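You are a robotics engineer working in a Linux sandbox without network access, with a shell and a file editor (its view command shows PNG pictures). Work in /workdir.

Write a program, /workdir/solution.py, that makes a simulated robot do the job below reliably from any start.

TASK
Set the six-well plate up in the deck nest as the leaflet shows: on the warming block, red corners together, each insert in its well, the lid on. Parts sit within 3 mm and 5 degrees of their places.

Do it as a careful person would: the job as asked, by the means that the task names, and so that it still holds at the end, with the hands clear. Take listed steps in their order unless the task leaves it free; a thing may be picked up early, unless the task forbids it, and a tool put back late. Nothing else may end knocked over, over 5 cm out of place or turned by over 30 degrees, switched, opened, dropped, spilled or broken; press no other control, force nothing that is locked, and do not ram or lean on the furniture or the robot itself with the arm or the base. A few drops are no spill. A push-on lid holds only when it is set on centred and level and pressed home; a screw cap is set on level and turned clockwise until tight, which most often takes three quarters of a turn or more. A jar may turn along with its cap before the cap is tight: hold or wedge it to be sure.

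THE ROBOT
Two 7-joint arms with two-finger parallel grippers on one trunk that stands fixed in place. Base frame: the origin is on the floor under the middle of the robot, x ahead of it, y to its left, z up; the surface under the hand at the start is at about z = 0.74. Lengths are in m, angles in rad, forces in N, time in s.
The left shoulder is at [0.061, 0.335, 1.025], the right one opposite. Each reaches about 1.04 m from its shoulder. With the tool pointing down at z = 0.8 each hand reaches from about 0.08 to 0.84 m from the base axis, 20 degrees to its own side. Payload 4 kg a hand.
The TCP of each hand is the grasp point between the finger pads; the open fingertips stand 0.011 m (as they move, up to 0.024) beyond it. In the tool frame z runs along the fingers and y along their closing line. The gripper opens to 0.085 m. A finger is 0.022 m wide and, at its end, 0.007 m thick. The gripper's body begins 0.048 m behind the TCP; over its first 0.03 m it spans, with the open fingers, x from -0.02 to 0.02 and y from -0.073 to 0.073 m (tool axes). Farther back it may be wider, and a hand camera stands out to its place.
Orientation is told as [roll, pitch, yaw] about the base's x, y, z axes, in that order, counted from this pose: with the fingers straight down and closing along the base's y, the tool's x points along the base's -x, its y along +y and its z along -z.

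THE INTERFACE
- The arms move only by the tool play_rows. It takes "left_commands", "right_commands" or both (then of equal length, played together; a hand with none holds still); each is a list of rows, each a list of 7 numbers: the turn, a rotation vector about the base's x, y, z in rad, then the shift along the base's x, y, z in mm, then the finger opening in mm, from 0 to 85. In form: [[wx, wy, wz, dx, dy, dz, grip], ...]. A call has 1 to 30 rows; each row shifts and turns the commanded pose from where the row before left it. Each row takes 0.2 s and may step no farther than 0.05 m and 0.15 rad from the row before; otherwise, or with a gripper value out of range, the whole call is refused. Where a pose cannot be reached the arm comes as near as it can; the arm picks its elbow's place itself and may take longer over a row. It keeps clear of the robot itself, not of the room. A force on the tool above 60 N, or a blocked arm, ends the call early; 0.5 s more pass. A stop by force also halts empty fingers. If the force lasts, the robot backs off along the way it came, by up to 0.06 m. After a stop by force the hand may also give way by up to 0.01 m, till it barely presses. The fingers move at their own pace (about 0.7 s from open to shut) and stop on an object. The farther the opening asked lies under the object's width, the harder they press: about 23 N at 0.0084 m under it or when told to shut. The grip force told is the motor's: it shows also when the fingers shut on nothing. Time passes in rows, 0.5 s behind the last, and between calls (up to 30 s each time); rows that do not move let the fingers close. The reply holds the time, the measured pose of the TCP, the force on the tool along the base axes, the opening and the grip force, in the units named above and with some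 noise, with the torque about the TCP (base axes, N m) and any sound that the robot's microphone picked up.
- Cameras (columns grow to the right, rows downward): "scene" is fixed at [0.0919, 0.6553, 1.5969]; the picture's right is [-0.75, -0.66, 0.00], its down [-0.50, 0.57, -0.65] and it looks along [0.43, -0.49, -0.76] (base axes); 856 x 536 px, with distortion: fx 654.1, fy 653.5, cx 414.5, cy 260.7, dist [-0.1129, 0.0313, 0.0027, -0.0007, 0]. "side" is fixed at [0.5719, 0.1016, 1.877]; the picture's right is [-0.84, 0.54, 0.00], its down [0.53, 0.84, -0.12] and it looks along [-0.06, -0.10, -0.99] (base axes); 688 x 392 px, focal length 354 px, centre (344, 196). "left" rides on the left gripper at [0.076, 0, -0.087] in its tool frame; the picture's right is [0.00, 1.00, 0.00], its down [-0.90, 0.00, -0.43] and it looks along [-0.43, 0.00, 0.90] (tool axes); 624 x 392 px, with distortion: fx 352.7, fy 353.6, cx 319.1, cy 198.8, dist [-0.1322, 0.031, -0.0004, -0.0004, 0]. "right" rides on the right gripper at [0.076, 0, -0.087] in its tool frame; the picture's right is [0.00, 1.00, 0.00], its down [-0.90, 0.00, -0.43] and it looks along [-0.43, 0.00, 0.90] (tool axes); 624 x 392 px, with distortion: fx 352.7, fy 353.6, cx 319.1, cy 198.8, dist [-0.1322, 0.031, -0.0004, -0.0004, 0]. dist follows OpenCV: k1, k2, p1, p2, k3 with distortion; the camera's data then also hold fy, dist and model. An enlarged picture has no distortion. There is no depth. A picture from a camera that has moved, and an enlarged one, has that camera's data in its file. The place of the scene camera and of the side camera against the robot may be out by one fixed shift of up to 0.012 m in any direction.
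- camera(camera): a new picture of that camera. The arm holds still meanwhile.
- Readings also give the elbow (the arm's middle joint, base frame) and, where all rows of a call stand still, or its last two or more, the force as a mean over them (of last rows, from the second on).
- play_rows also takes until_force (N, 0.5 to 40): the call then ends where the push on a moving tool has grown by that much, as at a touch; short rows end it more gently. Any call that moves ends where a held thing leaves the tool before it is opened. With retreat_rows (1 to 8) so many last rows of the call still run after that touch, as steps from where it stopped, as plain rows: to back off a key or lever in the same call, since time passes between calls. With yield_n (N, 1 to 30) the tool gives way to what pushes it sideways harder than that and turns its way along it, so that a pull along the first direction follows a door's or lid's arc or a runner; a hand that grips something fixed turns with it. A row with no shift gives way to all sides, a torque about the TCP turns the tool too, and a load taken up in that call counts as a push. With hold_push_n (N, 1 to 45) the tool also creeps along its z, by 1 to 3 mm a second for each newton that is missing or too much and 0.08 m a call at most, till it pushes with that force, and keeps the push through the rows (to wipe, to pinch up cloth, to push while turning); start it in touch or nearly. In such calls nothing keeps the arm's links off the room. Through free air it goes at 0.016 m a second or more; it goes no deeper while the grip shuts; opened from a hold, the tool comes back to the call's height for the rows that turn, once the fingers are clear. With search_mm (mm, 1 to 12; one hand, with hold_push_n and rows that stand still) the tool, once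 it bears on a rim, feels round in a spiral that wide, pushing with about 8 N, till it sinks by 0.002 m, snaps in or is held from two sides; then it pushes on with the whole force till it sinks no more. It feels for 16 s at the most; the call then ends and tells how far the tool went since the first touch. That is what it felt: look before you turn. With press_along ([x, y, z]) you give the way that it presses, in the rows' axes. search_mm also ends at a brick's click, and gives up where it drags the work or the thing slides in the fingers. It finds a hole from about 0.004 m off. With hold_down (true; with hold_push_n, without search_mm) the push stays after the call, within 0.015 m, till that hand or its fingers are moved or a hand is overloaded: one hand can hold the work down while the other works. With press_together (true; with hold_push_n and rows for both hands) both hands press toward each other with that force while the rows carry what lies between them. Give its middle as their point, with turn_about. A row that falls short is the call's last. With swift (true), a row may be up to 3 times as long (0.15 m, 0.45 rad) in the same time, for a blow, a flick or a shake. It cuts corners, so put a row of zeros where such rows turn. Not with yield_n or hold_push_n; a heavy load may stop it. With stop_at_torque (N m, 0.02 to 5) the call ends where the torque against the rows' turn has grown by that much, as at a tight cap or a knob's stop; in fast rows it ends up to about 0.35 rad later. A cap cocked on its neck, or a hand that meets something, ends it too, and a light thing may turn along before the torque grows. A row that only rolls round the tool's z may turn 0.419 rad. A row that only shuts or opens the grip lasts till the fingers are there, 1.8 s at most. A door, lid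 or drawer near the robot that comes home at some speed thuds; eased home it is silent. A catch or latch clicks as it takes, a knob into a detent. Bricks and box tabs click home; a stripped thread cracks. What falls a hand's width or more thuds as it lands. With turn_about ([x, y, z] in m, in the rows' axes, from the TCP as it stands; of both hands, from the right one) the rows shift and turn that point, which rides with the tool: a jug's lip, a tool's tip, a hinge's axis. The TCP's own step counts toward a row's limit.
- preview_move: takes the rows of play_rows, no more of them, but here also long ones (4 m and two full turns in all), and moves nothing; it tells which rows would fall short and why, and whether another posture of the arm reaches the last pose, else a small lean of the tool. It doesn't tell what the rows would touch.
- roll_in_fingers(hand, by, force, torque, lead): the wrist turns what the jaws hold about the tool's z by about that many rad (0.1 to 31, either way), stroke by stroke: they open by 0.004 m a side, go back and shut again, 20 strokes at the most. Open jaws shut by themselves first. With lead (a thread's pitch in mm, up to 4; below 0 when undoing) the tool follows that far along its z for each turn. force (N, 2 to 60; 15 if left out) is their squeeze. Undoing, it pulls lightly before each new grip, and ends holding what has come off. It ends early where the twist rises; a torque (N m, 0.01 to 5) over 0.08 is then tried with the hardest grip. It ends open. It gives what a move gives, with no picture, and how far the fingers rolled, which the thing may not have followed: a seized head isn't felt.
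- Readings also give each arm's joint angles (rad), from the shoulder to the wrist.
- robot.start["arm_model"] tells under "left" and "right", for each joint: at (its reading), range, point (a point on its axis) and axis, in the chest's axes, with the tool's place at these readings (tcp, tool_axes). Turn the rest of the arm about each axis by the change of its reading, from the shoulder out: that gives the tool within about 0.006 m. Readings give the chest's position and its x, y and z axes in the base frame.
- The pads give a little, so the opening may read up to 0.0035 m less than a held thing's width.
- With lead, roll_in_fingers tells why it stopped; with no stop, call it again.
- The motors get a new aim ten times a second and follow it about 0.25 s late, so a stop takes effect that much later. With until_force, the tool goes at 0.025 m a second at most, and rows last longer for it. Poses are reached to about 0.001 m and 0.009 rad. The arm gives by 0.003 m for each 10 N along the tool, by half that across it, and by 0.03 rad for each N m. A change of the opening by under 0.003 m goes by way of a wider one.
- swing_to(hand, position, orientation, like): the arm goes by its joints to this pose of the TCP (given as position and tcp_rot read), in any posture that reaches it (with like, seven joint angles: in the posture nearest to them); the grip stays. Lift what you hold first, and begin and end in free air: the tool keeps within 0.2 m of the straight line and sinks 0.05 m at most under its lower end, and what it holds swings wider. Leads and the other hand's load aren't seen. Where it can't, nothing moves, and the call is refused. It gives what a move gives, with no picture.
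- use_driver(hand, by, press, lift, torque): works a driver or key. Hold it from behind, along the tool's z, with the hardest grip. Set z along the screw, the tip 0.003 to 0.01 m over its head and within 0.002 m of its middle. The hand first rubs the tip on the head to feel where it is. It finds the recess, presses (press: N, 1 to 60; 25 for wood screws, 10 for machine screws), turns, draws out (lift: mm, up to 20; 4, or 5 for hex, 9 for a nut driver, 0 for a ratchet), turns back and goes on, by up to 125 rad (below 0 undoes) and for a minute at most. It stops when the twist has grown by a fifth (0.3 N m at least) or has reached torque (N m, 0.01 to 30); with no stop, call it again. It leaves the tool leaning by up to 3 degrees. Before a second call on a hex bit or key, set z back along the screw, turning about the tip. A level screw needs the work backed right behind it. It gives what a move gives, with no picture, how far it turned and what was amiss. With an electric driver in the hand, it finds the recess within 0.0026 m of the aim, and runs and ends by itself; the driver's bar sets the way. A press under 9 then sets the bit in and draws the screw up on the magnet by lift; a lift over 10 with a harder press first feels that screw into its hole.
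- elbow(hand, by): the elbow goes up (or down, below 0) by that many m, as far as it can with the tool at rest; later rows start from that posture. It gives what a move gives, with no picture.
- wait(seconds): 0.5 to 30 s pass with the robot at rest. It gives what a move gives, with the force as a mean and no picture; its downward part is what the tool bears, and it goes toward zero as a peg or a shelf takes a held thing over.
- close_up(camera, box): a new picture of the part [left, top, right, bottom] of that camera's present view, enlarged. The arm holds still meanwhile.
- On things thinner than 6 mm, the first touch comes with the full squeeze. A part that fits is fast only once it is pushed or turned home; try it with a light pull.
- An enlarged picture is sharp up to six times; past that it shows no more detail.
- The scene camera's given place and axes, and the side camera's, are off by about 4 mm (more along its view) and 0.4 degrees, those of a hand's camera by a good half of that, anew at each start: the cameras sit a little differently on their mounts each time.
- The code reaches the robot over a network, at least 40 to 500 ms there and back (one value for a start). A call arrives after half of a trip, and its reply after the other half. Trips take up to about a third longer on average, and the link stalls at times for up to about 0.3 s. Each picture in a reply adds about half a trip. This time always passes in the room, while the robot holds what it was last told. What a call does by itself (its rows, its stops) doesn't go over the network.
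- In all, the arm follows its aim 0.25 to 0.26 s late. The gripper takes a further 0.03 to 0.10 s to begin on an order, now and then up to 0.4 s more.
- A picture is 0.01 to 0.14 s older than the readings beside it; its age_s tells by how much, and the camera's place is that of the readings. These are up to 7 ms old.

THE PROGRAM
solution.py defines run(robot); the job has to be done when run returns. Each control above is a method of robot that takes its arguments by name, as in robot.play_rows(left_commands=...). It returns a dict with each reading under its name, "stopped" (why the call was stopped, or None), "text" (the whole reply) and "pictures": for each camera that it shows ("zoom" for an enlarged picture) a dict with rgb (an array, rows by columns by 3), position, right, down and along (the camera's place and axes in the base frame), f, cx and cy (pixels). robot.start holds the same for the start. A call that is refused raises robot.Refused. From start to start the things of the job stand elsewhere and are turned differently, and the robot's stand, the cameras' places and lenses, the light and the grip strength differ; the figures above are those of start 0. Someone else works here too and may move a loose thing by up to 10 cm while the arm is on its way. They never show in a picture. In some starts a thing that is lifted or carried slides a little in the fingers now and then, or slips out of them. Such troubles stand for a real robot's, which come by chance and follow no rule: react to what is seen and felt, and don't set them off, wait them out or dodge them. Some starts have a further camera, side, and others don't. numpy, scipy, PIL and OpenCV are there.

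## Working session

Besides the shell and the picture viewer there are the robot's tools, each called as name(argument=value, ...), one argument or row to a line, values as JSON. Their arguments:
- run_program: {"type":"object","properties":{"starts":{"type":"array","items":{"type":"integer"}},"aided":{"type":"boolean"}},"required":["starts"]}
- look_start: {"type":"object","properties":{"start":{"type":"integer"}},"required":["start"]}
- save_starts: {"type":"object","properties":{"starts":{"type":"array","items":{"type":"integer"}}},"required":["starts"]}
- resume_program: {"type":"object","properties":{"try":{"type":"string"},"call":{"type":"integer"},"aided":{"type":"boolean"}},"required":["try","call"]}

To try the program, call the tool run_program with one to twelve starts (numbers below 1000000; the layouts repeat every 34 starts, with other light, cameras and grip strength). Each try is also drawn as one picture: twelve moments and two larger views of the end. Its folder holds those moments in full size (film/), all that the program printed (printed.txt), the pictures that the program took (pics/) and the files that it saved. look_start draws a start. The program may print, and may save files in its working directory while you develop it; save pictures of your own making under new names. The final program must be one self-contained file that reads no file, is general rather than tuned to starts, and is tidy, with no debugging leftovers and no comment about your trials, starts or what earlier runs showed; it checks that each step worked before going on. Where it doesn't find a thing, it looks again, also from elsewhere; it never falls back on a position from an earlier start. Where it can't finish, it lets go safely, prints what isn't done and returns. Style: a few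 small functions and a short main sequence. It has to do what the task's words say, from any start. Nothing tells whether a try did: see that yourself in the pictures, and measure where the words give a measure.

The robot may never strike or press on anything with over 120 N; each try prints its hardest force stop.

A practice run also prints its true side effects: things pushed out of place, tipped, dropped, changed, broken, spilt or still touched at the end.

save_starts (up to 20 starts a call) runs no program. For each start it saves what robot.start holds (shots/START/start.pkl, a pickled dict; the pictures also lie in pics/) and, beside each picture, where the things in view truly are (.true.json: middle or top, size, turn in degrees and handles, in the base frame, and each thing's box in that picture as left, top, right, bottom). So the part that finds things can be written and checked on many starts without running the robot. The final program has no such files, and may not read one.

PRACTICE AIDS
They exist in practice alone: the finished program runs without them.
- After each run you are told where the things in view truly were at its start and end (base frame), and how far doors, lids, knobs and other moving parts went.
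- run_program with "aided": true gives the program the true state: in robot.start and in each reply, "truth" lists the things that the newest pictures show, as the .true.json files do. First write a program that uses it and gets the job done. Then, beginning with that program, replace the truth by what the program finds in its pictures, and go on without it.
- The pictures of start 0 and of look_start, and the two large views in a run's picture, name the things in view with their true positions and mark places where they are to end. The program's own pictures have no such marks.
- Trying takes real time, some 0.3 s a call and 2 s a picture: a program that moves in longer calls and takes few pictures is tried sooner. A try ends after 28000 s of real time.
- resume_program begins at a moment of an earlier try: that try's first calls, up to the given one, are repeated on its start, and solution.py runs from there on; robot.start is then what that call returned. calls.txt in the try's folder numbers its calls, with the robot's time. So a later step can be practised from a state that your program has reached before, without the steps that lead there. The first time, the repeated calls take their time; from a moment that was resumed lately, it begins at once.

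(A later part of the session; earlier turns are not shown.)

```bash
cd /workdir && sed -n 330,660p dev/main.py
```

```text
GOOD = 0.3
RESTING = (8 * MM, 8 * MM, 1e-6, 1e-6, 1e-6, 0.1)
FREE = (5 * MM, 5 * MM, 5 * MM, 0.05, 0.05, 0.05)


def refine(kind, frame, views, slack=RESTING, reaches=(6, 4, 2.5, 1.5, 1.5)):
    """The score and the frame of a part near `frame`, from the nearest views that show it."""
    views = [view for view in views if view.shows(view.pixels(carry(frame, kind.shape.points))).mean() > 0.5]
    views = sorted(views, key=lambda view: apart(view.frame, frame))[:4]
    if not views:
        return 0.0, frame
    middle = pose(*frame[:3, 3])

    def place(change, _):
        return middle @ pose(*change) @ inverse(middle) @ frame

    score, change = fit(kind.shape, views, place, slack, reaches)
    return score, place(change, None)


def has_tint(thing, frame, views):
    """Whether the part's coloured marks show where that frame has them."""
    if not thing.tint:
        return True
    wanted, hits = np.array(TINTS[thing.tint]), []
    for view in views:
        pixels = view.pixels(carry(frame, thing.kind.marks * MM))
        colours = (view.sample(pixels[None])[0] / view.white)[view.shows(pixels)]
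        alike = unit(colours - colours.mean(1, keepdims=True)) @ unit(wanted - wanted.mean())
        hits += list((alike > 0.9) & (np.ptp(colours, axis=1) > 0.25 * colours.max(1)))
    return sum(hits) > 0.4 * len(hits)


CELL = 2 * MM


def grid_over(area):
    (x0, x1), (y0, y1) = area
    return np.stack(np.meshgrid(np.arange(x0, x1, CELL), np.arange(y0, y1, CELL), [0.0], indexing="ij"), -1)[:, :, 0]


def edge_map(views, grid):
    """Edge directions at the grid's points, as complex numbers of twice their angle; NaN where no view shows."""
    total, count = np.zeros(grid.shape[:2], np.complex64), np.zeros(grid.shape[:2], np.float32)
    for view in views:
        pixels = view.pixels(grid)
        shown = view.shows(pixels)
        along_x, along_y = np.gradient(view.sample(pixels), axis=(0, 1))
        slope = np.sum((along_x + 1j * along_y) ** 2, 2)
        total += shown * slope / (np.abs(slope) + 5.0 ** 2)
        count += shown
    return total / np.maximum(count, 1), count > 0


def likely_frames(kind, views, area, rest, yaws, count):
    """Slides the part's edges, as seen from above in the frame `rest`, over the area. The best places first."""
    grid, shape = grid_over(area), kind.shape
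    index = shape.seen_from(carry(inverse(rest), rest[:3, 3] + [0, 0, 0.4]))
    index = index[::len(index) // 130 + 1]
    points, normals = carry(rest, shape.points[index]), shape.tangents[index] @ rest[:2, :3].T @ [1j, -1]
    levels = np.round((points[:, 2] - points[:, 2].max()) / (7 * MM))
    margin, (rows, columns) = int(np.hypot(*points[:, :2].T).max() / CELL) + 2, grid.shape[:2]
    scores = np.zeros((len(yaws), rows, columns), np.float32)
    for chosen in (levels == level for level in np.unique(levels)):
        edges = edge_map(views, grid + [0, 0, points[chosen, 2].mean()])[0]
        edges = np.pad(gaussian_filter(edges, 0.8), margin)
        for score, turn in zip(scores, np.exp(1j * np.array(yaws))):
            for shift, normal in zip(points[chosen, :2] @ [1, 1j] * turn / CELL, normals[chosen] * turn):
                i, j = margin + round(shift.real), margin + round(shift.imag)
                score += (edges[i:i + rows, j:j + columns] * complex(normal.conjugate() ** 2)).real
    best = scores.max(0)
    peaks = sorted(zip(*np.nonzero((best == maximum_filter(best, 11)) & (best > 0))), key=lambda peak: -best[peak])
    return [pose(*grid[i, j], yaw=yaws[scores[:, i, j].argmax()]) @ rest for i, j in peaks[:count]]


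def spot(kind, views, area, rest, yaws, count):
    """The frames in which the pictures bear such a part out, the best first."""
    fitted = [refine(kind, frame, views) for frame in likely_frames(kind, views, area, rest, yaws, count)]
    return [frame for score, frame in sorted(fitted, key=lambda pair: -pair[0]) if score > GOOD]


# ---------------------------------------------------------------- the arms

class Arm:
    def __init__(self, robot, side):
        self.robot, self.side, self.sign = robot, side, 1 if side == "left" else -1
        self.shoulder = np.array(robot.start["chest position"]) + [0.061, self.sign * 0.335, 0]
        self.home = np.array([0.32, self.sign * 0.46, 1.06, 0, 0, self.sign * 1.4])
        self.mount, self.opening = CAMERA_MOUNT, 85
        self.load = self.grip = self.held = None
        self.note(robot.start)

    def bearing(self, stance):
        return np.arctan2(stance[1] - self.shoulder[1], stance[0] - self.shoulder[0])

    def unwound(self, stance, roll=0.0):
        """The stance with its yaw within half a turn of where the last joint reads `roll`."""
        near = self.bearing(stance) + self.sign * (np.pi - roll)
        return np.r_[stance[:5], near + (stance[5] - near + np.pi) % (2 * np.pi) - np.pi]

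    def stance_for(self, tool):
        return self.unwound(np.r_[tool[:3, 3], Rotation.from_matrix((tool @ FINGERS_DOWN)[:3, :3]).as_euler("xyz")])

    def twist(self, stance):
        return abs(stance[5] - self.bearing(stance) - self.sign * np.pi)

    def reaches(self, stance):
        wrist = carry(tool_frame(stance), [0, 0, -WRIST_BACK])
        return (WRIST_FOLD < np.linalg.norm(wrist - self.shoulder) < WRIST_REACH and self.twist(stance) < 2.9
                and self.sign * wrist[1] > -0.17)

    def note(self, reply):
        position, turn, angles, gap = (reply[f"{self.side}_{name}"]
                                       for name in ("position", "tcp_rot", "joint angles", "finger_gap"))
        self.stance, self.gap = self.unwound(np.r_[position, turn], angles[6]), gap / MM
        if self.load and self.gap < self.grip.width - 6:
            lost, self.load = self.load, None
            lost.frame = tool_frame(self.stance) @ self.held
            raise Trouble(f"the {lost.name} slipped out of the fingers")

    def play(self, rows, **options):
        """Tells whether the rows were stopped."""
        for first in range(0, len(rows), 30):
            reply = self.robot.play_rows(**{f"{self.side}_commands": rows[first:first + 30]}, **options)
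            self.note(reply)
            if reply["stopped"]:
                return True
        return False

    def move(self, *path, pace=1.0, **options):
        """Eases from stance to stance. Tells whether a touch stopped it."""
        stances = [self.stance]
        for goal in path:
            way = goal - stances[-1]
            share = np.linspace(0, 1, int(max(np.linalg.norm(way[:3]) / 0.028, np.abs(way[3:]).sum() / 0.09) / pace) + 2)
            stances += list(stances[-1] + (share * share * (3 - 2 * share))[1:, None] * way)
        stances = np.array(stances)
        turns = Rotation.from_euler("xyz", stances[:, 3:])
        return self.play(np.c_[(turns[1:] * turns[:-1].inv()).as_rotvec(), np.diff(stances[:, :3], axis=0) / MM,
                               np.full(len(stances) - 1, self.opening)].tolist(), **options)

    def line_up(self, goal):
        """Brings the load's foot, or the fingertips, right over their place at the goal."""
        foot = self.held[:3, 3] if self.load else [0, 0, 0.02]
        for play in np.linspace(0.4 * MM, 1.2 * MM, 10):
            turn = (goal - self.stance)[3:]
            turn[np.abs(turn) < 13 * play] = 0
            aim = self.stance + np.r_[0, 0, 0, turn]
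            aim[:2] += (carry(tool_frame(goal), foot) - carry(tool_frame(aim), foot))[:2]
            if not turn.any() and np.linalg.norm(aim - self.stance) < play:
                return
            self.move(aim, until_force=5)
        raise Trouble(f"the {self.side} arm does not come to rest on its aim")

    def sink(self, height, step=4 * MM):
        """Goes straight down to that height by such a step a row. Tells whether it touched something."""
        drop = self.stance[2] - height
        count = int(abs(drop) / step) + 1
        return self.play([[0, 0, 0, 0, 0, -drop / count / MM, self.opening]] * count, until_force=2.5)

    def open(self, opening):
        self.opening = opening
        self.play([[0, 0, 0, 0, 0, 0, opening]])

    def look(self):
        self.note(self.robot.wait(seconds=0.5))
        return View(self, self.robot.camera(camera=self.side)["pictures"][self.side])


# ---------------------------------------------------------------- the bench

class Bench:
    """What is known of the things on the table, and the ways between them."""

    def __init__(self, robot):
        self.arms = [Arm(robot, "left"), Arm(robot, "right")]
        self.table = 0.74
        self.views, self.boards = [], []
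        self.dice, self.doubt = np.random.default_rng(0), 0.0
        self.nest = Thing("deck nest", NEST, "red")
        block = Thing("warming block", BLOCK, None, self.nest, pose(z=DECK_TOP * MM))
        plate = Thing("plate", PLATE, "red", self.nest, pose(z=(DECK_TOP + BLOCK_TOP) * MM))
        inserts = [Thing(f"{tint} insert", INSERT, tint, plate, pose(x * MM, y * MM, INSERT_FOOT * MM))
                   for wanted in ("blue", "yellow", "green") for (x, y), tint in zip(WELLS, WELL_TINTS) if tint == wanted]
        self.parts = [block, plate, *inserts, Thing("lid", LID, None, plate, pose(z=SKIRT_TOP * MM))]

    def nearest_arm(self, point):
        return min(self.arms, key=lambda arm: np.linalg.norm(arm.shoulder - point))

    def others(self, thing):
        return [other for other in [self.nest, *self.boards, *self.parts] if other is not thing and other.frame is not None]

    def gaps(self, points, but=None):
        """How near the points come to each known thing."""
        return np.array([0.03] + [other.kind.shape.distance(carry(inverse(other.frame), points))
                                  for other in self.others(but)])

    def room(self, arm, stance):
        """The least distance of the hand and its load from everything else."""
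        points = hand_points(round(arm.grip.width if arm.load else arm.opening))
        if arm.load:
            points = np.r_[points, carry(arm.held, arm.load.kind.shape.points)]
        points = carry(tool_frame(stance), points)
        return min(self.gaps(points, arm.load).min(), points[:, 2].min() - self.table)

    def route(self, arm, goal):
        """The lowest way to the goal that keeps clear of everything, if need be drawn back toward the robot."""
        start = arm.stance
        wanted = min(0.02, 0.7 * self.room(arm, start), 0.7 * self.room(arm, goal))
        for lift, front in sorted(itertools.product((0, 0.025, 0.05, 0.09, 0.15), (1.0, 0.65, 0.5)),
                                  key=lambda way: way[0] - 0.15 * way[1]):
            top = max(start[2], goal[2]) + lift
            path = [start, *(self.drawn_in(arm, np.r_[min(end[0], front), end[1], top, end[3:]]) for end in (start, goal)), goal]
            stances = (stance for first, last in zip(path, path[1:]) for stance in np.linspace(
                first, last, int(np.abs((last - first) * [70, 70, 70, 8, 8, 8]).max()) + 2))
            if all(self.room(arm, stance) >= wanted for stance in stances):
                return [last for first, last in zip(path, path[1:]) if np.abs(last - first).max() > 0.5 * MM]
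        raise Trouble(f"the {arm.side} arm has no clear way")

    @staticmethod
    def drawn_in(arm, stance):
        offset = carry(tool_frame(stance), [0, 0, -WRIST_BACK]) - arm.shoulder
        excess = np.hypot(*offset[:2]) - np.sqrt(WRIST_REACH ** 2 - offset[2] ** 2)
        return stance - np.r_[max(excess, 0) * unit(offset[:2]), 0, 0, 0, 0]

    def travel(self, arm, goal):
        for other in self.arms:
            if other is not arm and np.abs(other.stance - other.home)[:3].max() > 0.03:
                other.move(*self.route(other, other.home))
        if arm.move(*self.route(arm, goal), pace=0.7 if arm.load else 1.0):
            raise Trouble(f"the {arm.side} arm was stopped on its way")

    def look_from(self, arm, stance):
        self.travel(arm, stance)
        self.views.append(arm.look())
        return self.views[-1]

    def vantage(self, arm, point, distance, yaw, lean=0.0, aside=0.0):
        """The stance, leaning as little as will do, that shows the point above the fingers; None if there is none."""
        outward = unit((point - arm.shoulder)[:2])
        for lean in np.arange(lean, 0.8, 0.05):
            tool = pose(yaw=yaw) @ FINGERS_DOWN
            tool[:3, :3] = Rotation.from_rotvec([outward[1] * lean, -outward[0] * lean, 0]).as_matrix() @ tool[:3, :3]
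            tool[:3, 3] = point - carry(tool @ CAMERA_MOUNT, unit(np.array([aside, -0.2, 1])) * distance)
            stance = arm.stance_for(tool)
            if arm.reaches(stance) and self.room(arm, stance) > 0.015:
                return stance
        return None


# ---------------------------------------------------------------- finding things

WHOLE_TABLE = ((0.2, 1.05), (-0.62, 0.62))
SURVEYS = [[(0.42, 0.22, 1.09, 0, 0.17, 0.15), (0.59, 0.22, 1.07, 0, 0.15, 0.15), (0.60, 0.22, 1.07, 0, -0.25, 0.15)],
           [(0.55, 0.05, 1.07, 0, 0.05, 0.15), (0.62, 0.03, 1.06, 0, -0.3, 0.1), (0.58, 0.36, 1.08, 0, 0, 1.57),
            (0.45, 0.30, 1.08, 0, 0.3, 1.57)]]
CALIBRATION = [(0.30, 0.2, 0.35, 0.3), (0.22, 0.2, 0, -0.25), (0.19, 1.57, 0, 0), (0.32, 1.57, 0.4, -0.3),
               (0.25, 3.14, 0, 0.25), (0.19, 4.71, 0, 0)]


def survey(bench, stances):
    return [bench.look_from(arm, np.array(stance) * [1, arm.sign, 1, 1, 1, arm.sign])
            for arm in bench.arms for stance in stances]


def identify(bench, things, views, area, rest):
    """Gives each of these like things a frame that the pictures bear out and no other thing takes up."""
    kind = things[0].kind
    yaws = np.arange(0, min(np.pi, 2 * np.pi / kind.turns), 0.09)
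    for frame in spot(kind, views, area, rest, yaws, 18 if kind is INSERT else 6):
        for thing, turned in itertools.product(things, (frame, frame @ pose(yaw=np.pi))):
            taken = any(apart(other.frame, turned) < 0.015 for other in bench.others(thing) if other.kind is kind)
            if turned[2, 3] < bench.table + 5 * MM:
                taken |= bench.gaps(carry(turned, kind.shape.points)).min() < -4 * MM
            if thing.frame is None and not taken and has_tint(thing, turned, views):
                thing.frame = turned


def find_boards(bench):
    bench.boards = []
    yaws = np.arange(-0.25, 0.26, 0.03) - np.pi / 2
    for frame in spot(LEAFLET, bench.views, ((0.6, 1.05), (-0.9, 0.6)), pose(z=bench.table), yaws, 8):
        if all(abs(board.frame[1, 3] - frame[1, 3]) > 0.42 for board in bench.boards):
            bench.boards.append(Thing("leaflet", LEAFLET, frame=frame))


def find_nest(bench):
    for stances in SURVEYS:
        survey(bench, stances)
        identify(bench, [bench.nest], bench.views, WHOLE_TABLE, pose(z=bench.table))
        if bench.nest.frame is not None:
            return find_boards(bench)
    raise Trouble("the deck nest is not to be seen")


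def touch_deck(bench):
    """Takes the table's height from a light touch on the nest's deck."""
    height = (DECK_TOP + fingertip(20)) * MM
    arm = bench.nearest_arm(bench.nest.frame[:3, 3])
    goal = arm.stance_for(bench.nest.frame @ pose(z=height) @ FINGERS_DOWN)
    arm.opening = 20
    bench.travel(arm, raised(goal, 0.025))
    if not arm.sink(goal[2] - 0.02, 1.2 * MM):
        raise Trouble("the deck of the nest is not to be felt")
    bench.table = bench.nest.frame[2, 3] = arm.stance[2] - height
    arm.move(raised(goal, 0.06))
    arm.opening = 85


def calibrate(bench):
    """Works out the nest's place and both cameras' mounts together, from pictures all round the nest."""
    nest = bench.nest.frame
    for arm, (distance, yaw, lean, aside) in itertools.product(bench.arms[::-1], CALIBRATION):
        stance = bench.vantage(arm, carry(nest, [0, 0, DECK_TOP * MM]), distance, arm.sign * yaw, lean, aside)
        if stance is not None:
            bench.look_from(arm, stance)
    touch_deck(bench)

    def place(change, view):
        mount = pose(*change.reshape(3, 6)[bench.arms.index(view.arm)])
        return view.frame @ inverse(mount) @ inverse(view.frame) @ nest @ pose(*change[12:])

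    slack = ([3 * MM] * 3 + [0.007] * 3) * 2 + [0.01, 0.01, 0.02 * MM, 1e-4, 1e-4, 0.05]
    score, change = fit(NEST.shape, bench.views, place, slack, (12, 8, 5, 3, 2, 1.5, 1.5))
    if score < GOOD:
        raise Trouble("the hand cameras do not agree on the nest")
    bench.nest.frame = nest @ pose(*change[12:])
    for arm, mount in zip(bench.arms, change.reshape(3, 6)):
        arm.mount = arm.mount @ pose(*mount)
```

```bash
cd /workdir && sed -n 660,1000p dev/main.py
```

```text
def find_parts(bench):
    for kind in (PLATE, INSERT, BLOCK, LID):
        missing = [thing for thing in bench.parts if thing.kind is kind and thing.frame is None]
        if missing:
            identify(bench, missing, bench.views, WHOLE_TABLE, pose(z=bench.table))


def look_at(bench, point, distance, yaws):
    arm = bench.nearest_arm(point)
    stances = [bench.vantage(arm, point, distance, arm.sign * yaw) for yaw in yaws]
    return [bench.look_from(arm, stance) for stance in stances if stance is not None]


def rests(bench, thing):
    """The heights and attitudes in which a part may have come to rest."""
    return [pose(z=bench.table), pose(z=thing.seat[2, 3])]


def find(bench, thing):
    """Looks for a part round where it was last, then over the whole table."""
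    last, thing.frame = thing.frame, None
    for stances in [None] * (last is not None) + SURVEYS:
        if stances:
            views, area = survey(bench, stances), WHOLE_TABLE
        else:
            views = look_at(bench, np.r_[last[:2, 3], bench.table], 0.38, (1.9, 0.6))
            area = last[:2, 3:] + [-0.22, 0.22]
        for rest in rests(bench, thing):
            identify(bench, [thing], views, area, rest)
            if thing.frame is not None:
                thing.lost = False
                return
    raise Trouble(f"the {thing.name} is not to be seen")


def measure(thing, frame, views):
    """The part's frame if the pictures show it near that one, else None."""
    seeds = [pose(x * MM, y * MM) @ frame for x, y in ((0, 0), (2, 0), (-2, 0), (0, 2), (0, -2))]
    score, frame = max((refine(thing.kind, seed, views) for seed in seeds), key=lambda pair: pair[0])
    return frame if score > GOOD and has_tint(thing, frame, views) else None


def riding_edges(views):
    """The edges that keep their place in two pictures from a moving hand, as complex numbers of twice their angle."""
    maps = []
    for view in views:
        down, across = np.gradient(view.rgb, axis=(0, 1))
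        slope = np.sum((across + 1j * down) ** 2, 2)
        maps.append(gaussian_filter(slope / (np.abs(slope) + 2.0 ** 2), 1.0) * view.free)
    first, second = maps
    return second * np.clip((first / (second + 1e-9)).real, 0, 1)


def best_slide(view, edges, shape, held, slides):
    """Tries every slide (x, z, swing) of a part between the pads on the edges. Small ones are the likelier."""
    xs, zs, swings = slides
    shifts = np.array(list(itertools.product(xs, [0], zs)))
    best = -np.inf, None
    for swing in swings:
        local = inverse(view.arm.mount) @ swung(held, 0, 0, swing)
        index = shape.seen_from(inverse(local)[:3, 3])
        index = index[view.shows(view.project(carry(local, shape.points[index])))]
        points = carry(local, shape.points[index])
        along = view.project(points + 1e-4 * shape.tangents[index] @ local[:3, :3].T) - view.project(points)
        pixels = view.project(points + (shifts @ view.arm.mount[:3, :3])[:, None]).round().astype(int)
        column, row = np.moveaxis(np.clip(pixels, 0, np.array(edges.shape[::-1]) - 1), -1, 0)
        scores = (edges[row, column] * (unit(along) @ [-1j, -1]) ** 2).real.sum(1) / max(len(index), 40)
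        scores -= 0.05 * np.minimum(np.sum((shifts / (2 * MM)) ** 2, 1) + (swing / 0.04) ** 2, 1)
        best = max(best, (scores.max(), (*shifts[scores.argmax(), ::2], swing)), key=lambda pair: pair[0])
    return best


def swung(held, x, z, swing):
    return pose(x, 0, z + 0.018, pitch=swing) @ pose(z=-0.018) @ held


def measure_load(bench, arm, hover):
    """Finds how the part now lies between the pads, as it may have slid and swung. Tells whether it still lies
    about as it did."""
    views = []
    for stance in (bench.drawn_in(arm, hover + [-0.012, arm.sign * 0.01, 0.02, 0, 0, 0]), hover):
        bench.travel(arm, stance)
        views.append(arm.look())
    edges, slide = riding_edges(views), (0, 4 * MM, 0)
    for steps, count in (((0.6 * MM, MM, 0.02), (20, 10, 25)), ((0.15 * MM, 0.25 * MM, 0.005), (6, 6, 6))):
        slides = [middle + step * np.arange(-n, n + 1) for middle, step, n in zip(slide, steps, count)]
        score, slide = best_slide(views[-1], edges, arm.load.kind.shape, arm.held, slides)
    if score < 0.2:
        return False
    before, arm.held = arm.held, swung(arm.held, *slide)
    return mismatch(arm.load, before, arm.held) < 3 * MM


def mismatch(thing, first, second):
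    """How far the part's edges lie apart between two frames, but for turns that leave it looking the same."""
    points = thing.kind.shape.points
    return min(np.linalg.norm(carry(first @ turn, points) - carry(second, points), axis=1).max()
               for turn in turns(thing.kind, 15 if thing.kind is INSERT else 1))


def turns(kind, finer=1):
    return [pose(yaw=yaw) for yaw in np.linspace(0, 2 * np.pi, kind.turns * finer, endpoint=False)]


# ---------------------------------------------------------------- planning

@dataclass
class Plan:
    cost: float
    arm: Arm = None
    grip: Grip = None
    stance: np.ndarray = None
    target: np.ndarray = None


def best_stance(bench, arm, thing, frame, hold, opening, yaw):
    """The cost and the stance for holding the part in that frame, with the tool at `hold` on it."""
    best = np.inf, None
    for turn in turns(thing.kind):
        stance = arm.stance_for(frame @ turn @ hold)
        if arm.reaches(stance) and arm.reaches(raised(stance, HOVER)):
            points = carry(tool_frame(stance), hand_points(opening))
            gaps = bench.gaps(points, thing) / MM
            if gaps.min() > 0.5 and points[:, 2].min() > bench.table:
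                cost = (np.sum(2 / (gaps + 0.5) - 2 / 30.5) + 0.04 * abs(stance[5] - yaw)
                        + max(arm.twist(stance) - 2.2, 0) + bench.doubt * bench.dice.random())
                best = min(best, (cost, stance), key=lambda pair: pair[0])
    return best


def plan_move(bench, thing, source, target):
    """The best hand and grip to bring a part from one frame to another in one go."""
    best = Plan(np.inf)
    for grip, arm in itertools.product(sorted(thing.kind.grips, key=lambda grip: grip.cost), bench.arms):
        if grip.cost < best.cost:
            taking, stance = best_stance(bench, arm, thing, source, grip.frame, grip.wide, arm.stance[5])
            if stance is not None:
                cost = grip.cost + taking + best_stance(bench, arm, thing, target, grip.frame, grip.loose, stance[5])[0]
                best = min(best, Plan(cost, arm, grip, stance, target), key=lambda plan: plan.cost)
    return best


def free_spots(bench, thing, source, arms):
    """Clear places on the table within easy reach of these arms, the nearest to the part's way first."""
    yaw = np.arctan2(source[1, 0], source[0, 0])
    spots = [pose(x, y, bench.table, yaw=yaw) for x in np.arange(0.36, 0.7, 0.025) for y in np.arange(-0.28, 0.29, 0.025)]
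    for spot in sorted(spots, key=lambda spot: apart(spot, source) + apart(spot, thing.seat)):
        if (all(arm.reaches(arm.unwound(np.r_[spot[:2, 3], bench.table + 0.2, 0, 0, np.pi])) for arm in arms)
                and bench.gaps(carry(spot, thing.kind.shape.points), thing).min() >= 0.03):
            yield spot


def plan_next(bench, thing):
    """Straight to the seat, or, where no good grip serves both ends, first to a place in between."""
    direct = plan_move(bench, thing, thing.frame, thing.seat)
    if direct.grip and not direct.grip.cost:
        return direct
    arms = [bench.nearest_arm(frame[:3, 3]) for frame in (thing.frame, thing.seat)]
    for spot in itertools.islice(free_spots(bench, thing, thing.frame, arms), 0, 16, 3):
        first = plan_move(bench, thing, thing.frame, spot)
        if first.cost + plan_move(bench, thing, spot, thing.seat).cost + 0.5 < direct.cost:
            return first
    if not direct.grip:
        raise Trouble(f"no hand can get at the {thing.name}")
    return direct


# ---------------------------------------------------------------- handling

def pick(bench, thing, plan):
    arm, grip, expected = plan.arm, plan.grip, thing.frame
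    arm.opening = grip.wide
    frame = measure(thing, expected, [bench.look_from(arm, raised(plan.stance, HOVER))])
    if frame is None:
        raise Trouble(f"the {thing.name} is no longer where it was")
    thing.frame = frame
    goal = arm.stance_for(frame @ inverse(expected) @ tool_frame(plan.stance))
    arm.line_up(goal)
    if arm.sink(goal[2]) and arm.stance[2] > goal[2] + 2 * MM:
        raise Trouble(f"the fingers met something beside the {thing.name}")
    arm.open(0)
    if abs(arm.gap - grip.width) > 3.5:
        arm.open(grip.wide)
        raise Trouble(f"the fingers did not get the {thing.name}")
    x, _, z = (inverse(tool_frame(arm.stance)) @ tool_frame(goal))[:3, 3]
    arm.load, arm.grip, arm.held = thing, grip, pose(x, 0, z) @ inverse(grip.frame)
    arm.move(raised(arm.stance, HOVER), pace=0.3)


def aim(bench, arm, target):
    stance = best_stance(bench, arm, arm.load, target, inverse(arm.held), arm.grip.loose, arm.stance[5])[1]
    if stance is None:
        raise Trouble(f"the {arm.load.name} cannot be set down as it is held")
    return stance


NUDGES = [(0, 0), (0, 0), (0.7, 0), (-0.7, 0), (0, 0.7), (0, -0.7), (0.9, 0.9), (-0.9, -0.9), (0.9, -0.9), (-0.9, 0.9)]


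def put(bench, arm, target):
    """Lowers the load till it touches, and lets go only if it then stands at the target's height."""
    for attempt, (x, y) in enumerate(NUDGES):
        if attempt % 3 == 0 and not any(measure_load(bench, arm, raised(aim(bench, arm, target), HOVER)) for _ in range(4)):
            raise Trouble(f"the {arm.load.name} is not to be made out in the fingers")
        goal = aim(bench, arm, pose(x * MM, y * MM) @ target)
        arm.move(raised(goal, ENTRY), until_force=2.5)
        arm.line_up(goal)
        if arm.sink(goal[2] - 4 * MM, 0.8 * MM) and arm.stance[2] < goal[2] + (1.4 + 0.12 * attempt) * MM:
            return let_go(arm)
        arm.sink(goal[2] + ENTRY)
    raise Trouble(f"the {arm.load.name} does not go home")


def let_go(arm):
    thing, arm.load = arm.load, None
    thing.frame = tool_frame(arm.stance) @ arm.held
    arm.open(arm.grip.loose)
    arm.move(raised(arm.stance, 0.012), pace=0.1)
    arm.move(raised(arm.stance, HOVER))


def confirm(thing, views):
    """Notes whether the pictures show the part lying level in its seat."""
    frame = measure(thing, thing.seat, views)
    thing.seated = (frame is not None and mismatch(thing, frame, thing.seat) < 3 * MM
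                    and refine(thing.kind, frame, views)[0] > 0.8 * refine(thing.kind, frame, views, FREE)[0])
    thing.lost = not thing.seated
    if thing.seated:
        thing.frame = frame


def inspect(bench, arm, thing):
    """Looks whether the part, and those like it that were placed before, sit in their seats; in doubt, twice."""
    arm.opening = 85
    placed = [other for other in bench.parts if other is thing or other.seated and other.kind is thing.kind]
    views = [bench.look_from(arm, bench.drawn_in(arm, raised(arm.stance, 0.04)))]
    for other in placed:
        confirm(other, views)
        if not other.seated:
            confirm(other, look_at(bench, other.seat[:3, 3], 0.22, (0.3, 1.9, 3.4)))


def set_aside(bench, arm):
    """Sets the load down on a clear part of the table."""
    spots = itertools.islice(free_spots(bench, arm.load, tool_frame(arm.stance) @ arm.held, [arm]), 5)
    for spot, hold in itertools.product(spots, (inverse(arm.held), arm.grip.frame)):
        stance = best_stance(bench, arm, arm.load, spot, hold, arm.grip.loose, arm.stance[5])[1]
        if stance is not None:
            bench.travel(arm, raised(stance, HOVER))
            arm.sink(stance[2] - 0.015, 1.5 * MM)
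            return let_go(arm)
    raise Trouble(f"there is no room to set the {arm.load.name} down")


def recover(bench):
    """Lifts the hands and sets down whatever is held."""
    for arm in bench.arms:
        if arm.stance[2] < bench.table + 0.16:
            arm.move(raised(arm.stance, HOVER), pace=0.3)
        if arm.load:
            set_aside(bench, arm)
        arm.opening = 85


def advance(bench, thing):
    """One move of a part toward its seat."""
    if thing.frame is None or thing.lost:
        find(bench, thing)
        if mismatch(thing, thing.frame, thing.seat) < 3 * MM:
            confirm(thing, bench.views[-2:])
            if thing.seated:
                return
    plan = plan_next(bench, thing)
    thing.lost = True
    pick(bench, thing, plan)
    put(bench, plan.arm, plan.target)
    thing.lost = False
    if apart(plan.target, thing.seat) < MM:
        inspect(bench, plan.arm, thing)
    else:
        thing.frame = plan.target


def assemble(bench):
    for _ in range(30):
        thing = next((thing for thing in bench.parts if not thing.seated), None)
        if thing is None or bench.doubt > 1.1:
            return
        try:
            if bench.doubt:
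                recover(bench)
            advance(bench, thing)
            bench.doubt = 0.0
        except Trouble as trouble:
            print(f"Trying again: {trouble}.")
            bench.doubt += 0.2


def withdraw(bench):
    recover(bench)
    for arm in bench.arms:
        bench.travel(arm, arm.home)


def set_up(bench):
    find_nest(bench)
    calibrate(bench)
    find_parts(bench)
    assemble(bench)


def run(robot):
    bench = Bench(robot)
    for step in (set_up, withdraw):
        try:
            step(bench)
        except (Trouble, robot.Refused) as trouble:
            print(f"Stopping: {trouble}.")
    undone = [thing.name for thing in bench.parts if not thing.seated]
    print("Not in place: " + ", ".join(undone) if undone else "The plate is set up.")
```

```bash
cd /workdir && cp dev/main.py dev/main_v2.py && cp dev/main.py solution.py && cat dev/solution_wrap.py dev/wrap.py dev/lg.py
```

```text
import sys; sys.path.insert(0,'/workdir/dev')
from wrap import *
import importlib, main as m
def run(robot):
    importlib.reload(m); r=Rec(robot); instrument(m,r); m.run(r)
import sys,pickle,time,traceback; sys.path.insert(0,'/workdir/dev')
import numpy as np
np.set_printoptions(precision=1,suppress=True,floatmode='fixed',linewidth=200)
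class Rec:
    def __init__(s,robot):
        s.robot=robot; s.start=robot.start; s.Refused=robot.Refused; s.f=open('rec.pkl','wb'); s.n=0; s.last=robot.start; s.truth=None
        pickle.dump(('start',{},{k:v for k,v in robot.start.items() if k!='pictures'}),s.f)
    def __getattr__(s,name):
        def call(**kw):
            r=getattr(s.robot,name)(**kw); s.n+=1
            if 'clock' in r and 'left_position' in r: s.last=r
            if name=='camera': s.truth=r.get('truth')
            pickle.dump((name,kw,r),s.f); s.f.flush(); return r
        return call
def load(fn):
    out=[]; f=open(fn,'rb')
    while True:
        try: out.append(pickle.load(f))
        except EOFError: return out
def fr(f):
    if f is None: return 'None'
    return f"({f[0,3]*1000:.1f},{f[1,3]*1000:.1f},{f[2,3]*1000:.1f} y{np.degrees(np.arctan2(f[1,0],f[0,0])):.1f} t{np.degrees(np.arccos(min(1,f[2,2]))):.1f})"
def st(q): return 'None' if q is None else str(np.r_[q[:3]*1000,np.degrees(q[3:])])
def instrument(m,r,fn='log.txt'):
    LOG=open(fn,'w'); t0=time.process_time()
    def say(*a): print(f'[{r.n} {time.process_time()-t0:.0f}]',*a,file=LOG,flush=True)
    def hook(o,name,after):
        f=getattr(o,name)
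        def g(*a,**k):
            n=r.n; out=f(*a,**k); last['n0']=n; after(out,*a); return out
        setattr(o,name,g)
    def pr(*a): say('PRINT',*a); print(r.n,*a)
    m.print=pr
    last={}
    def fitted(out,*a): last.setdefault('s',[]).append(out[0])
    def top(): s=last.pop('s',[0]); return round(max(s),2)
    def truth(t,F):
        T=[x for x in r.truth or [] if t.name.split()[0] in x['name'] and t.name.split()[-1] in x['name']]
        if not T or F is None: return ''
        x=min(T,key=lambda x:np.linalg.norm(x['centre']-F[:3,3])); c=m.carry(F,[0,0,(t.kind.shape.high[2])/2])
        return f"err{(c-x['centre'])*1000} t{x['tilt']}"
    hook(m,'fit',fitted)
    hook(m,'best_slide',lambda o,*a:last.update(slide=o))
    hook(m,'calibrate',lambda o,b:say('calibrated',top(),fr(b.nest.frame),[fr(x.frame) for x in b.boards]))
    hook(m,'find_parts',lambda o,b:(top(),say('parts',*[x.name[:3]+fr(x.frame) for x in b.parts])))
    hook(m,'find',lambda o,b,t:(top(),say('found',t.name,fr(t.frame))))
    hook(m,'plan_next',lambda p,b,t:say('PLAN',t.name,fr(t.frame),p.arm.side,'cost',round(p.cost,2),round(p.grip.cost,2),p.grip.width,st(p.stance),'->',fr(p.target)))
    hook(m,'measure',lambda o,t,f,*a:say('  measure',t.name,top(),fr(o),'d',None if o is None else (o-f)[:3,3]*1000,truth(t,o)))
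    def ml(o,b,arm,h):
        s,(x,z,p)=last['slide']
        say('  load',round(s,2),'shift',round(abs(x*1000)+abs(z*1000)+abs(p*40),1),np.array([x*1000,z*1000,np.degrees(p)]),'gap',round(arm.gap,1),truth(arm.load,m.tool_frame(arm.stance)@arm.held),fr(m.tool_frame(arm.stance)@arm.held)[-6:])
    hook(m,'measure_load',ml)
    hook(m.Arm,'line_up',lambda o,arm,goal:last.update(goal=goal,lined=r.n-last['n0']))
    def sk(o,arm,h,step=0):
        if step or o: say('  sink',last.get('lined'),'touch' if o else 'there',st(arm.stance-last.get('goal',0)),r.last[arm.side+'_wrist_force'],r.last[arm.side+'_wrist_torque'])
    hook(m.Arm,'sink',sk)
    hook(m,'inspect',lambda o,b,a,t:say('  seated',[int(x.seated) for x in b.parts]))
    return say
import sys,glob,re
for d in sorted(glob.glob(f'/workdir/runs/{sys.argv[1]}*')):
    L=open(d+'/log.txt').read().splitlines(); out=[]; name=''; blocked={}
    for l in L:
        nums=lambda s:[float(x) for x in re.findall(r'-?\d+\.?\d*',s)]
        if 'PLAN' in l:
            name=l.split()[3]
            if re.search(r'-> \([^)]*,7[34]\d\.\d ',l): out.append(l[:60]+' RELAY')
        elif ' load ' in l:
            s,sh=nums(l[l.index('load'):])[:2]; e=nums(l[l.index('err'):])[:3] if 'err' in l else [0]
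            if sh>2 or s<.42 or max(map(abs,e))>1.8: out.append(name+l)
        elif ' sink ' in l and 'None' not in l:
            z=nums(l[l.index('[',12):])[2]
            if z>2.2 or z<-2: blocked.setdefault(name,[]).append(z)
        elif ' measure ' in l:
            s=nums(l[l.index('measure'):])[0]
            if s<.42: out.append(l[:110])
        elif 'parts' in l:
            if 'None' in l: out.append(l)
        elif 'PRINT' in l or 'found' in l: out.append(l[:130])
    print('==',d.split('/')[-1],'blocked',blocked); print(*out,sep='\n')
```

run_program(
  starts=[18,19,20,21,22,23],
)

```text
start 18: the program ran to its end; ended at 682 s after 338 calls; force stops 0; side effects: none; picture: runs/015_start18/film.png
truly, at the start (base frame, m): warming block middle [0.435, 0.204, 0.745], turned 116.0 degrees; six-well plate middle [0.638, 0.353, 0.75], turned 56.0 degrees; blue well insert middle [0.553, -0.124, 0.753], turned -66.0 degrees; yellow well insert middle [0.346, -0.093, 0.753], turned -121.0 degrees; green well insert middle [0.725, 0.006, 0.753], turned -82.0 degrees; green well insert middle [0.482, -0.311, 0.753], turned -107.0 degrees; blue well insert middle [0.726, 0.171, 0.753], turned -49.0 degrees; yellow well insert middle [0.711, -0.055, 0.753], turned 158.0 degrees; deep lid middle [0.737, -0.263, 0.764], turned 106.0 degrees
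truly, at the end (base frame, m): warming block middle [0.61, 0.071, 0.791], turned 90.0 degrees; six-well plate middle [0.61, 0.071, 0.806], turned -90.0 degrees; blue well insert middle [0.591, 0.071, 0.814], turned -97.0 degrees; yellow well insert middle [0.59, 0.032, 0.814], turned -121.0 degrees; green well insert middle [0.629, 0.033, 0.814], turned -129.0 degrees; green well insert middle [0.591, 0.111, 0.814], turned -68.0 degrees; blue well insert middle [0.629, 0.111, 0.814], turned -55.0 degrees; yellow well insert middle [0.63, 0.072, 0.814], turned -170.0 degrees; deep lid middle [0.61, 0.07, 0.826], turned 90.0 degrees; shelf middle [0.575, -0.671, 0.882], turned -90.0 degrees; new shelf middle [0.575, -0.671, 0.847], turned -90.0 degrees; shelf middle [0.575, -0.671, 0.812], turned -90.0 degrees; cracked shelf middle [0.624, -0.467, 0.757], turned -178.0 degrees; shelf middle [0.575, -0.671, 0.777], turned -90.0 degrees
The plate is set up.

start 19: the program ran to its end; ended at 812 s after 398 calls; force stops 0; side effects: none; picture: runs/015_start19/film.png
truly, at the start (base frame, m): warming block middle [0.437, 0.192, 0.745], turned -158.0 degrees; six-well plate middle [0.706, 0.244, 0.75], turned -92.0 degrees; blue well insert middle [0.775, -0.267, 0.753], turned -43.0 degrees; yellow well insert middle [0.603, -0.111, 0.753], turned -54.0 degrees; green well insert middle [0.486, -0.191, 0.753], turned -165.0 degrees; green well insert middle [0.761, -0.154, 0.753], turned 82.0 degrees; blue well insert middle [0.531, -0.131, 0.753], turned -2.0 degrees; yellow well insert middle [0.509, 0.028, 0.753], turned -84.0 degrees; deep lid middle [0.893, -0.24, 0.764], turned 165.0 degrees
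truly, at the end (base frame, m): warming block middle [0.66, 0.02, 0.791], turned -90.0 degrees; six-well plate middle [0.66, 0.02, 0.806], turned -90.0 degrees; blue well insert middle [0.639, 0.019, 0.814], turned -14.0 degrees; yellow well insert middle [0.641, -0.02, 0.814], turned -50.0 degrees; green well insert middle [0.68, -0.02, 0.814], turned 93.0 degrees; green well insert middle [0.641, 0.058, 0.814], turned 126.0 degrees; blue well insert middle [0.679, 0.059, 0.814], turned -4.0 degrees; yellow well insert middle [0.679, 0.021, 0.814], turned -71.0 degrees; deep lid middle [0.659, 0.02, 0.826], turned -90.0 degrees
Trying again: the lid does not go home.
The plate is set up.

start 20: the program ran to its end; ended at 790 s after 392 calls; force stops 0; side effects: none; picture: runs/015_start20/film.png
truly, at the start (base frame, m): warming block middle [0.545, 0.242, 0.745], turned 0.0 degrees; six-well plate middle [0.769, 0.238, 0.75], turned -116.0 degrees; blue well insert middle [0.629, -0.139, 0.753], turned 112.0 degrees; yellow well insert middle [0.804, -0.035, 0.753], turned -85.0 degrees; green well insert middle [0.539, 0.09, 0.753], turned 118.0 degrees; green well insert middle [0.7, -0.381, 0.753], turned -163.0 degrees; blue well insert middle [0.511, -0.178, 0.753], turned 36.0 degrees; yellow well insert middle [0.612, 0.141, 0.753], turned 173.0 degrees; deep lid middle [0.733, -0.234, 0.764], turned -10.0 degrees
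truly, at the end (base frame, m): warming block middle [0.66, 0.02, 0.791], turned -90.0 degrees; six-well plate middle [0.661, 0.021, 0.806], turned -90.0 degrees; blue well insert middle [0.642, 0.02, 0.814], turned 51.0 degrees; yellow well insert middle [0.642, -0.018, 0.814], turned 172.0 degrees; green well insert middle [0.681, -0.019, 0.814], turned 119.0 degrees; green well insert middle [0.739, -0.301, 0.753], turned 43.0 degrees; blue well insert middle [0.68, 0.059, 0.814], turned 35.0 degrees; yellow well insert middle [0.68, 0.022, 0.814], turned -127.0 degrees; deep lid middle [0.733, -0.234, 0.764], turned -10.0 degrees
Trying again: the plate is no longer where it was.
Trying again: the plate slipped out of the fingers.
Trying again: the green insert slipped out of the fingers.
Trying again: the green insert is no longer where it was.
Trying again: the green insert is no longer where it was.
Trying again: the green insert is no longer where it was.
Trying again: the green insert is no longer where it was.
Trying again: the green insert is no longer where it was.
Not in place: green insert, lid

start 21: the program ran to its end; ended at 805 s after 335 calls; force stops 0; side effects: none; picture: runs/015_start21/film.png
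truly, at the start (base frame, m): warming block middle [0.692, 0.36, 0.745], turned 113.0 degrees; six-well plate middle [0.738, 0.148, 0.75], turned -84.0 degrees; blue well insert middle [0.484, -0.119, 0.753], turned 47.0 degrees; yellow well insert middle [0.494, -0.338, 0.753], turned -91.0 degrees; green well insert middle [0.742, 0.019, 0.753], turned -121.0 degrees; green well insert middle [0.53, -0.264, 0.753], turned -106.0 degrees; blue well insert middle [0.523, -0.188, 0.753], turned 125.0 degrees; yellow well insert middle [0.494, 0.104, 0.753], turned -48.0 degrees; deep lid middle [0.694, -0.131, 0.764], turned 157.0 degrees
truly, at the end (base frame, m): warming block middle [0.611, 0.07, 0.791], turned 90.0 degrees; six-well plate middle [0.61, 0.071, 0.806], turned -90.0 degrees; blue well insert middle [0.592, 0.07, 0.814], turned 9.0 degrees; yellow well insert middle [0.631, 0.071, 0.814], turned -96.0 degrees; green well insert middle [0.63, 0.032, 0.814], turned -88.0 degrees; green well insert middle [0.59, 0.11, 0.814], turned 146.0 degrees; blue well insert middle [0.63, 0.109, 0.814], turned 111.0 degrees; yellow well insert middle [0.592, 0.031, 0.814], turned -137.0 degrees; deep lid middle [0.61, 0.071, 0.826], turned 90.0 degrees; shelf middle [0.575, -0.671, 0.882], turned -90.0 degrees; new shelf middle [0.575, -0.671, 0.847], turned -90.0 degrees; shelf middle [0.575, -0.671, 0.812], turned -90.0 degrees; cracked shelf middle [0.624, -0.467, 0.757], turned -178.0 degrees; shelf middle [0.575, -0.671, 0.777], turned -90.0 degrees
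The plate is set up.

start 22: the program ran to its end; ended at 687 s after 300 calls; force stops 0; side effects: none; picture: runs/015_start22/film.png
truly, at the start (base frame, m): warming block middle [0.375, 0.287, 0.745], turned 163.0 degrees; six-well plate middle [0.66, 0.307, 0.75], turned -19.0 degrees; blue well insert middle [0.648, -0.122, 0.753], turned 103.0 degrees; yellow well insert middle [0.714, 0.103, 0.753], turned 104.0 degrees; green well insert middle [0.341, -0.003, 0.753], turned 174.0 degrees; green well insert middle [0.743, -0.081, 0.753], turned 100.0 degrees; blue well insert middle [0.46, 0.093, 0.753], turned -109.0 degrees; yellow well insert middle [0.491, -0.103, 0.753], turned -129.0 degrees; deep lid middle [0.739, -0.238, 0.764], turned 144.0 degrees; cracked shelf middle [0.624, -0.467, 0.757], turned -178.0 degrees; leaflet middle [0.914, 0.07, 0.873], turned -90.0 degrees
truly, at the end (base frame, m): warming block middle [0.61, 0.07, 0.791], turned 90.0 degrees; six-well plate middle [0.61, 0.07, 0.806], turned -90.0 degrees; blue well insert middle [0.59, 0.07, 0.814], turned 44.0 degrees; yellow well insert middle [0.63, 0.069, 0.814], turned 147.0 degrees; green well insert middle [0.63, 0.031, 0.814], turned 173.0 degrees; green well insert middle [0.591, 0.108, 0.814], turned 144.0 degrees; blue well insert middle [0.629, 0.108, 0.814], turned -107.0 degrees; yellow well insert middle [0.589, 0.03, 0.814], turned -144.0 degrees; deep lid middle [0.61, 0.07, 0.826], turned 90.0 degrees; shelf middle [0.575, -0.671, 0.882], turned -90.0 degrees; new shelf middle [0.575, -0.671, 0.847], turned -90.0 degrees; shelf middle [0.575, -0.671, 0.812], turned -90.0 degrees; cracked shelf middle [0.624, -0.467, 0.757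], turned -178.0 degrees; shelf middle [0.575, -0.671, 0.777], turned -90.0 degrees
The plate is set up.

start 23: the program ran to its end; ended at 694 s after 376 calls; force stops 0; side effects: none; picture: runs/015_start23/film.png
truly, at the start (base frame, m): warming block middle [0.502, 0.171, 0.745], turned 117.0 degrees; six-well plate middle [0.708, 0.232, 0.75], turned 171.0 degrees; blue well insert middle [0.579, -0.223, 0.753], turned -97.0 degrees; yellow well insert middle [0.558, -0.289, 0.753], turned -99.0 degrees; green well insert middle [0.762, 0.005, 0.753], turned 145.0 degrees; green well insert middle [0.509, -0.007, 0.753], turned -136.0 degrees; blue well insert middle [0.57, -0.403, 0.753], turned 128.0 degrees; yellow well insert middle [0.608, -0.16, 0.753], turned 98.0 degrees; deep lid middle [0.738, -0.245, 0.764], turned -71.0 degrees; cracked shelf middle [0.624, -0.567, 0.757], turned -178.0 degrees
truly, at the end (base frame, m): warming block middle [0.611, -0.03, 0.791], turned 90.0 degrees; six-well plate middle [0.609, -0.03, 0.806], turned -90.0 degrees; blue well insert middle [0.589, -0.03, 0.814], turned -134.0 degrees; yellow well insert middle [0.59, -0.068, 0.814], turned -100.0 degrees; green well insert middle [0.589, 0.009, 0.814], turned -147.0 degrees; green well insert middle [0.629, -0.069, 0.814], turned -7.0 degrees; blue well insert middle [0.628, 0.01, 0.814], turned 124.0 degrees; yellow well insert middle [0.63, -0.029, 0.814], turned 95.0 degrees; deep lid middle [0.609, -0.03, 0.826], turned -90.0 degrees; cracked shelf middle [0.624, -0.567, 0.757], turned -178.0 degrees
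Trying again: the plate is no longer where it was.
The plate is set up.
```

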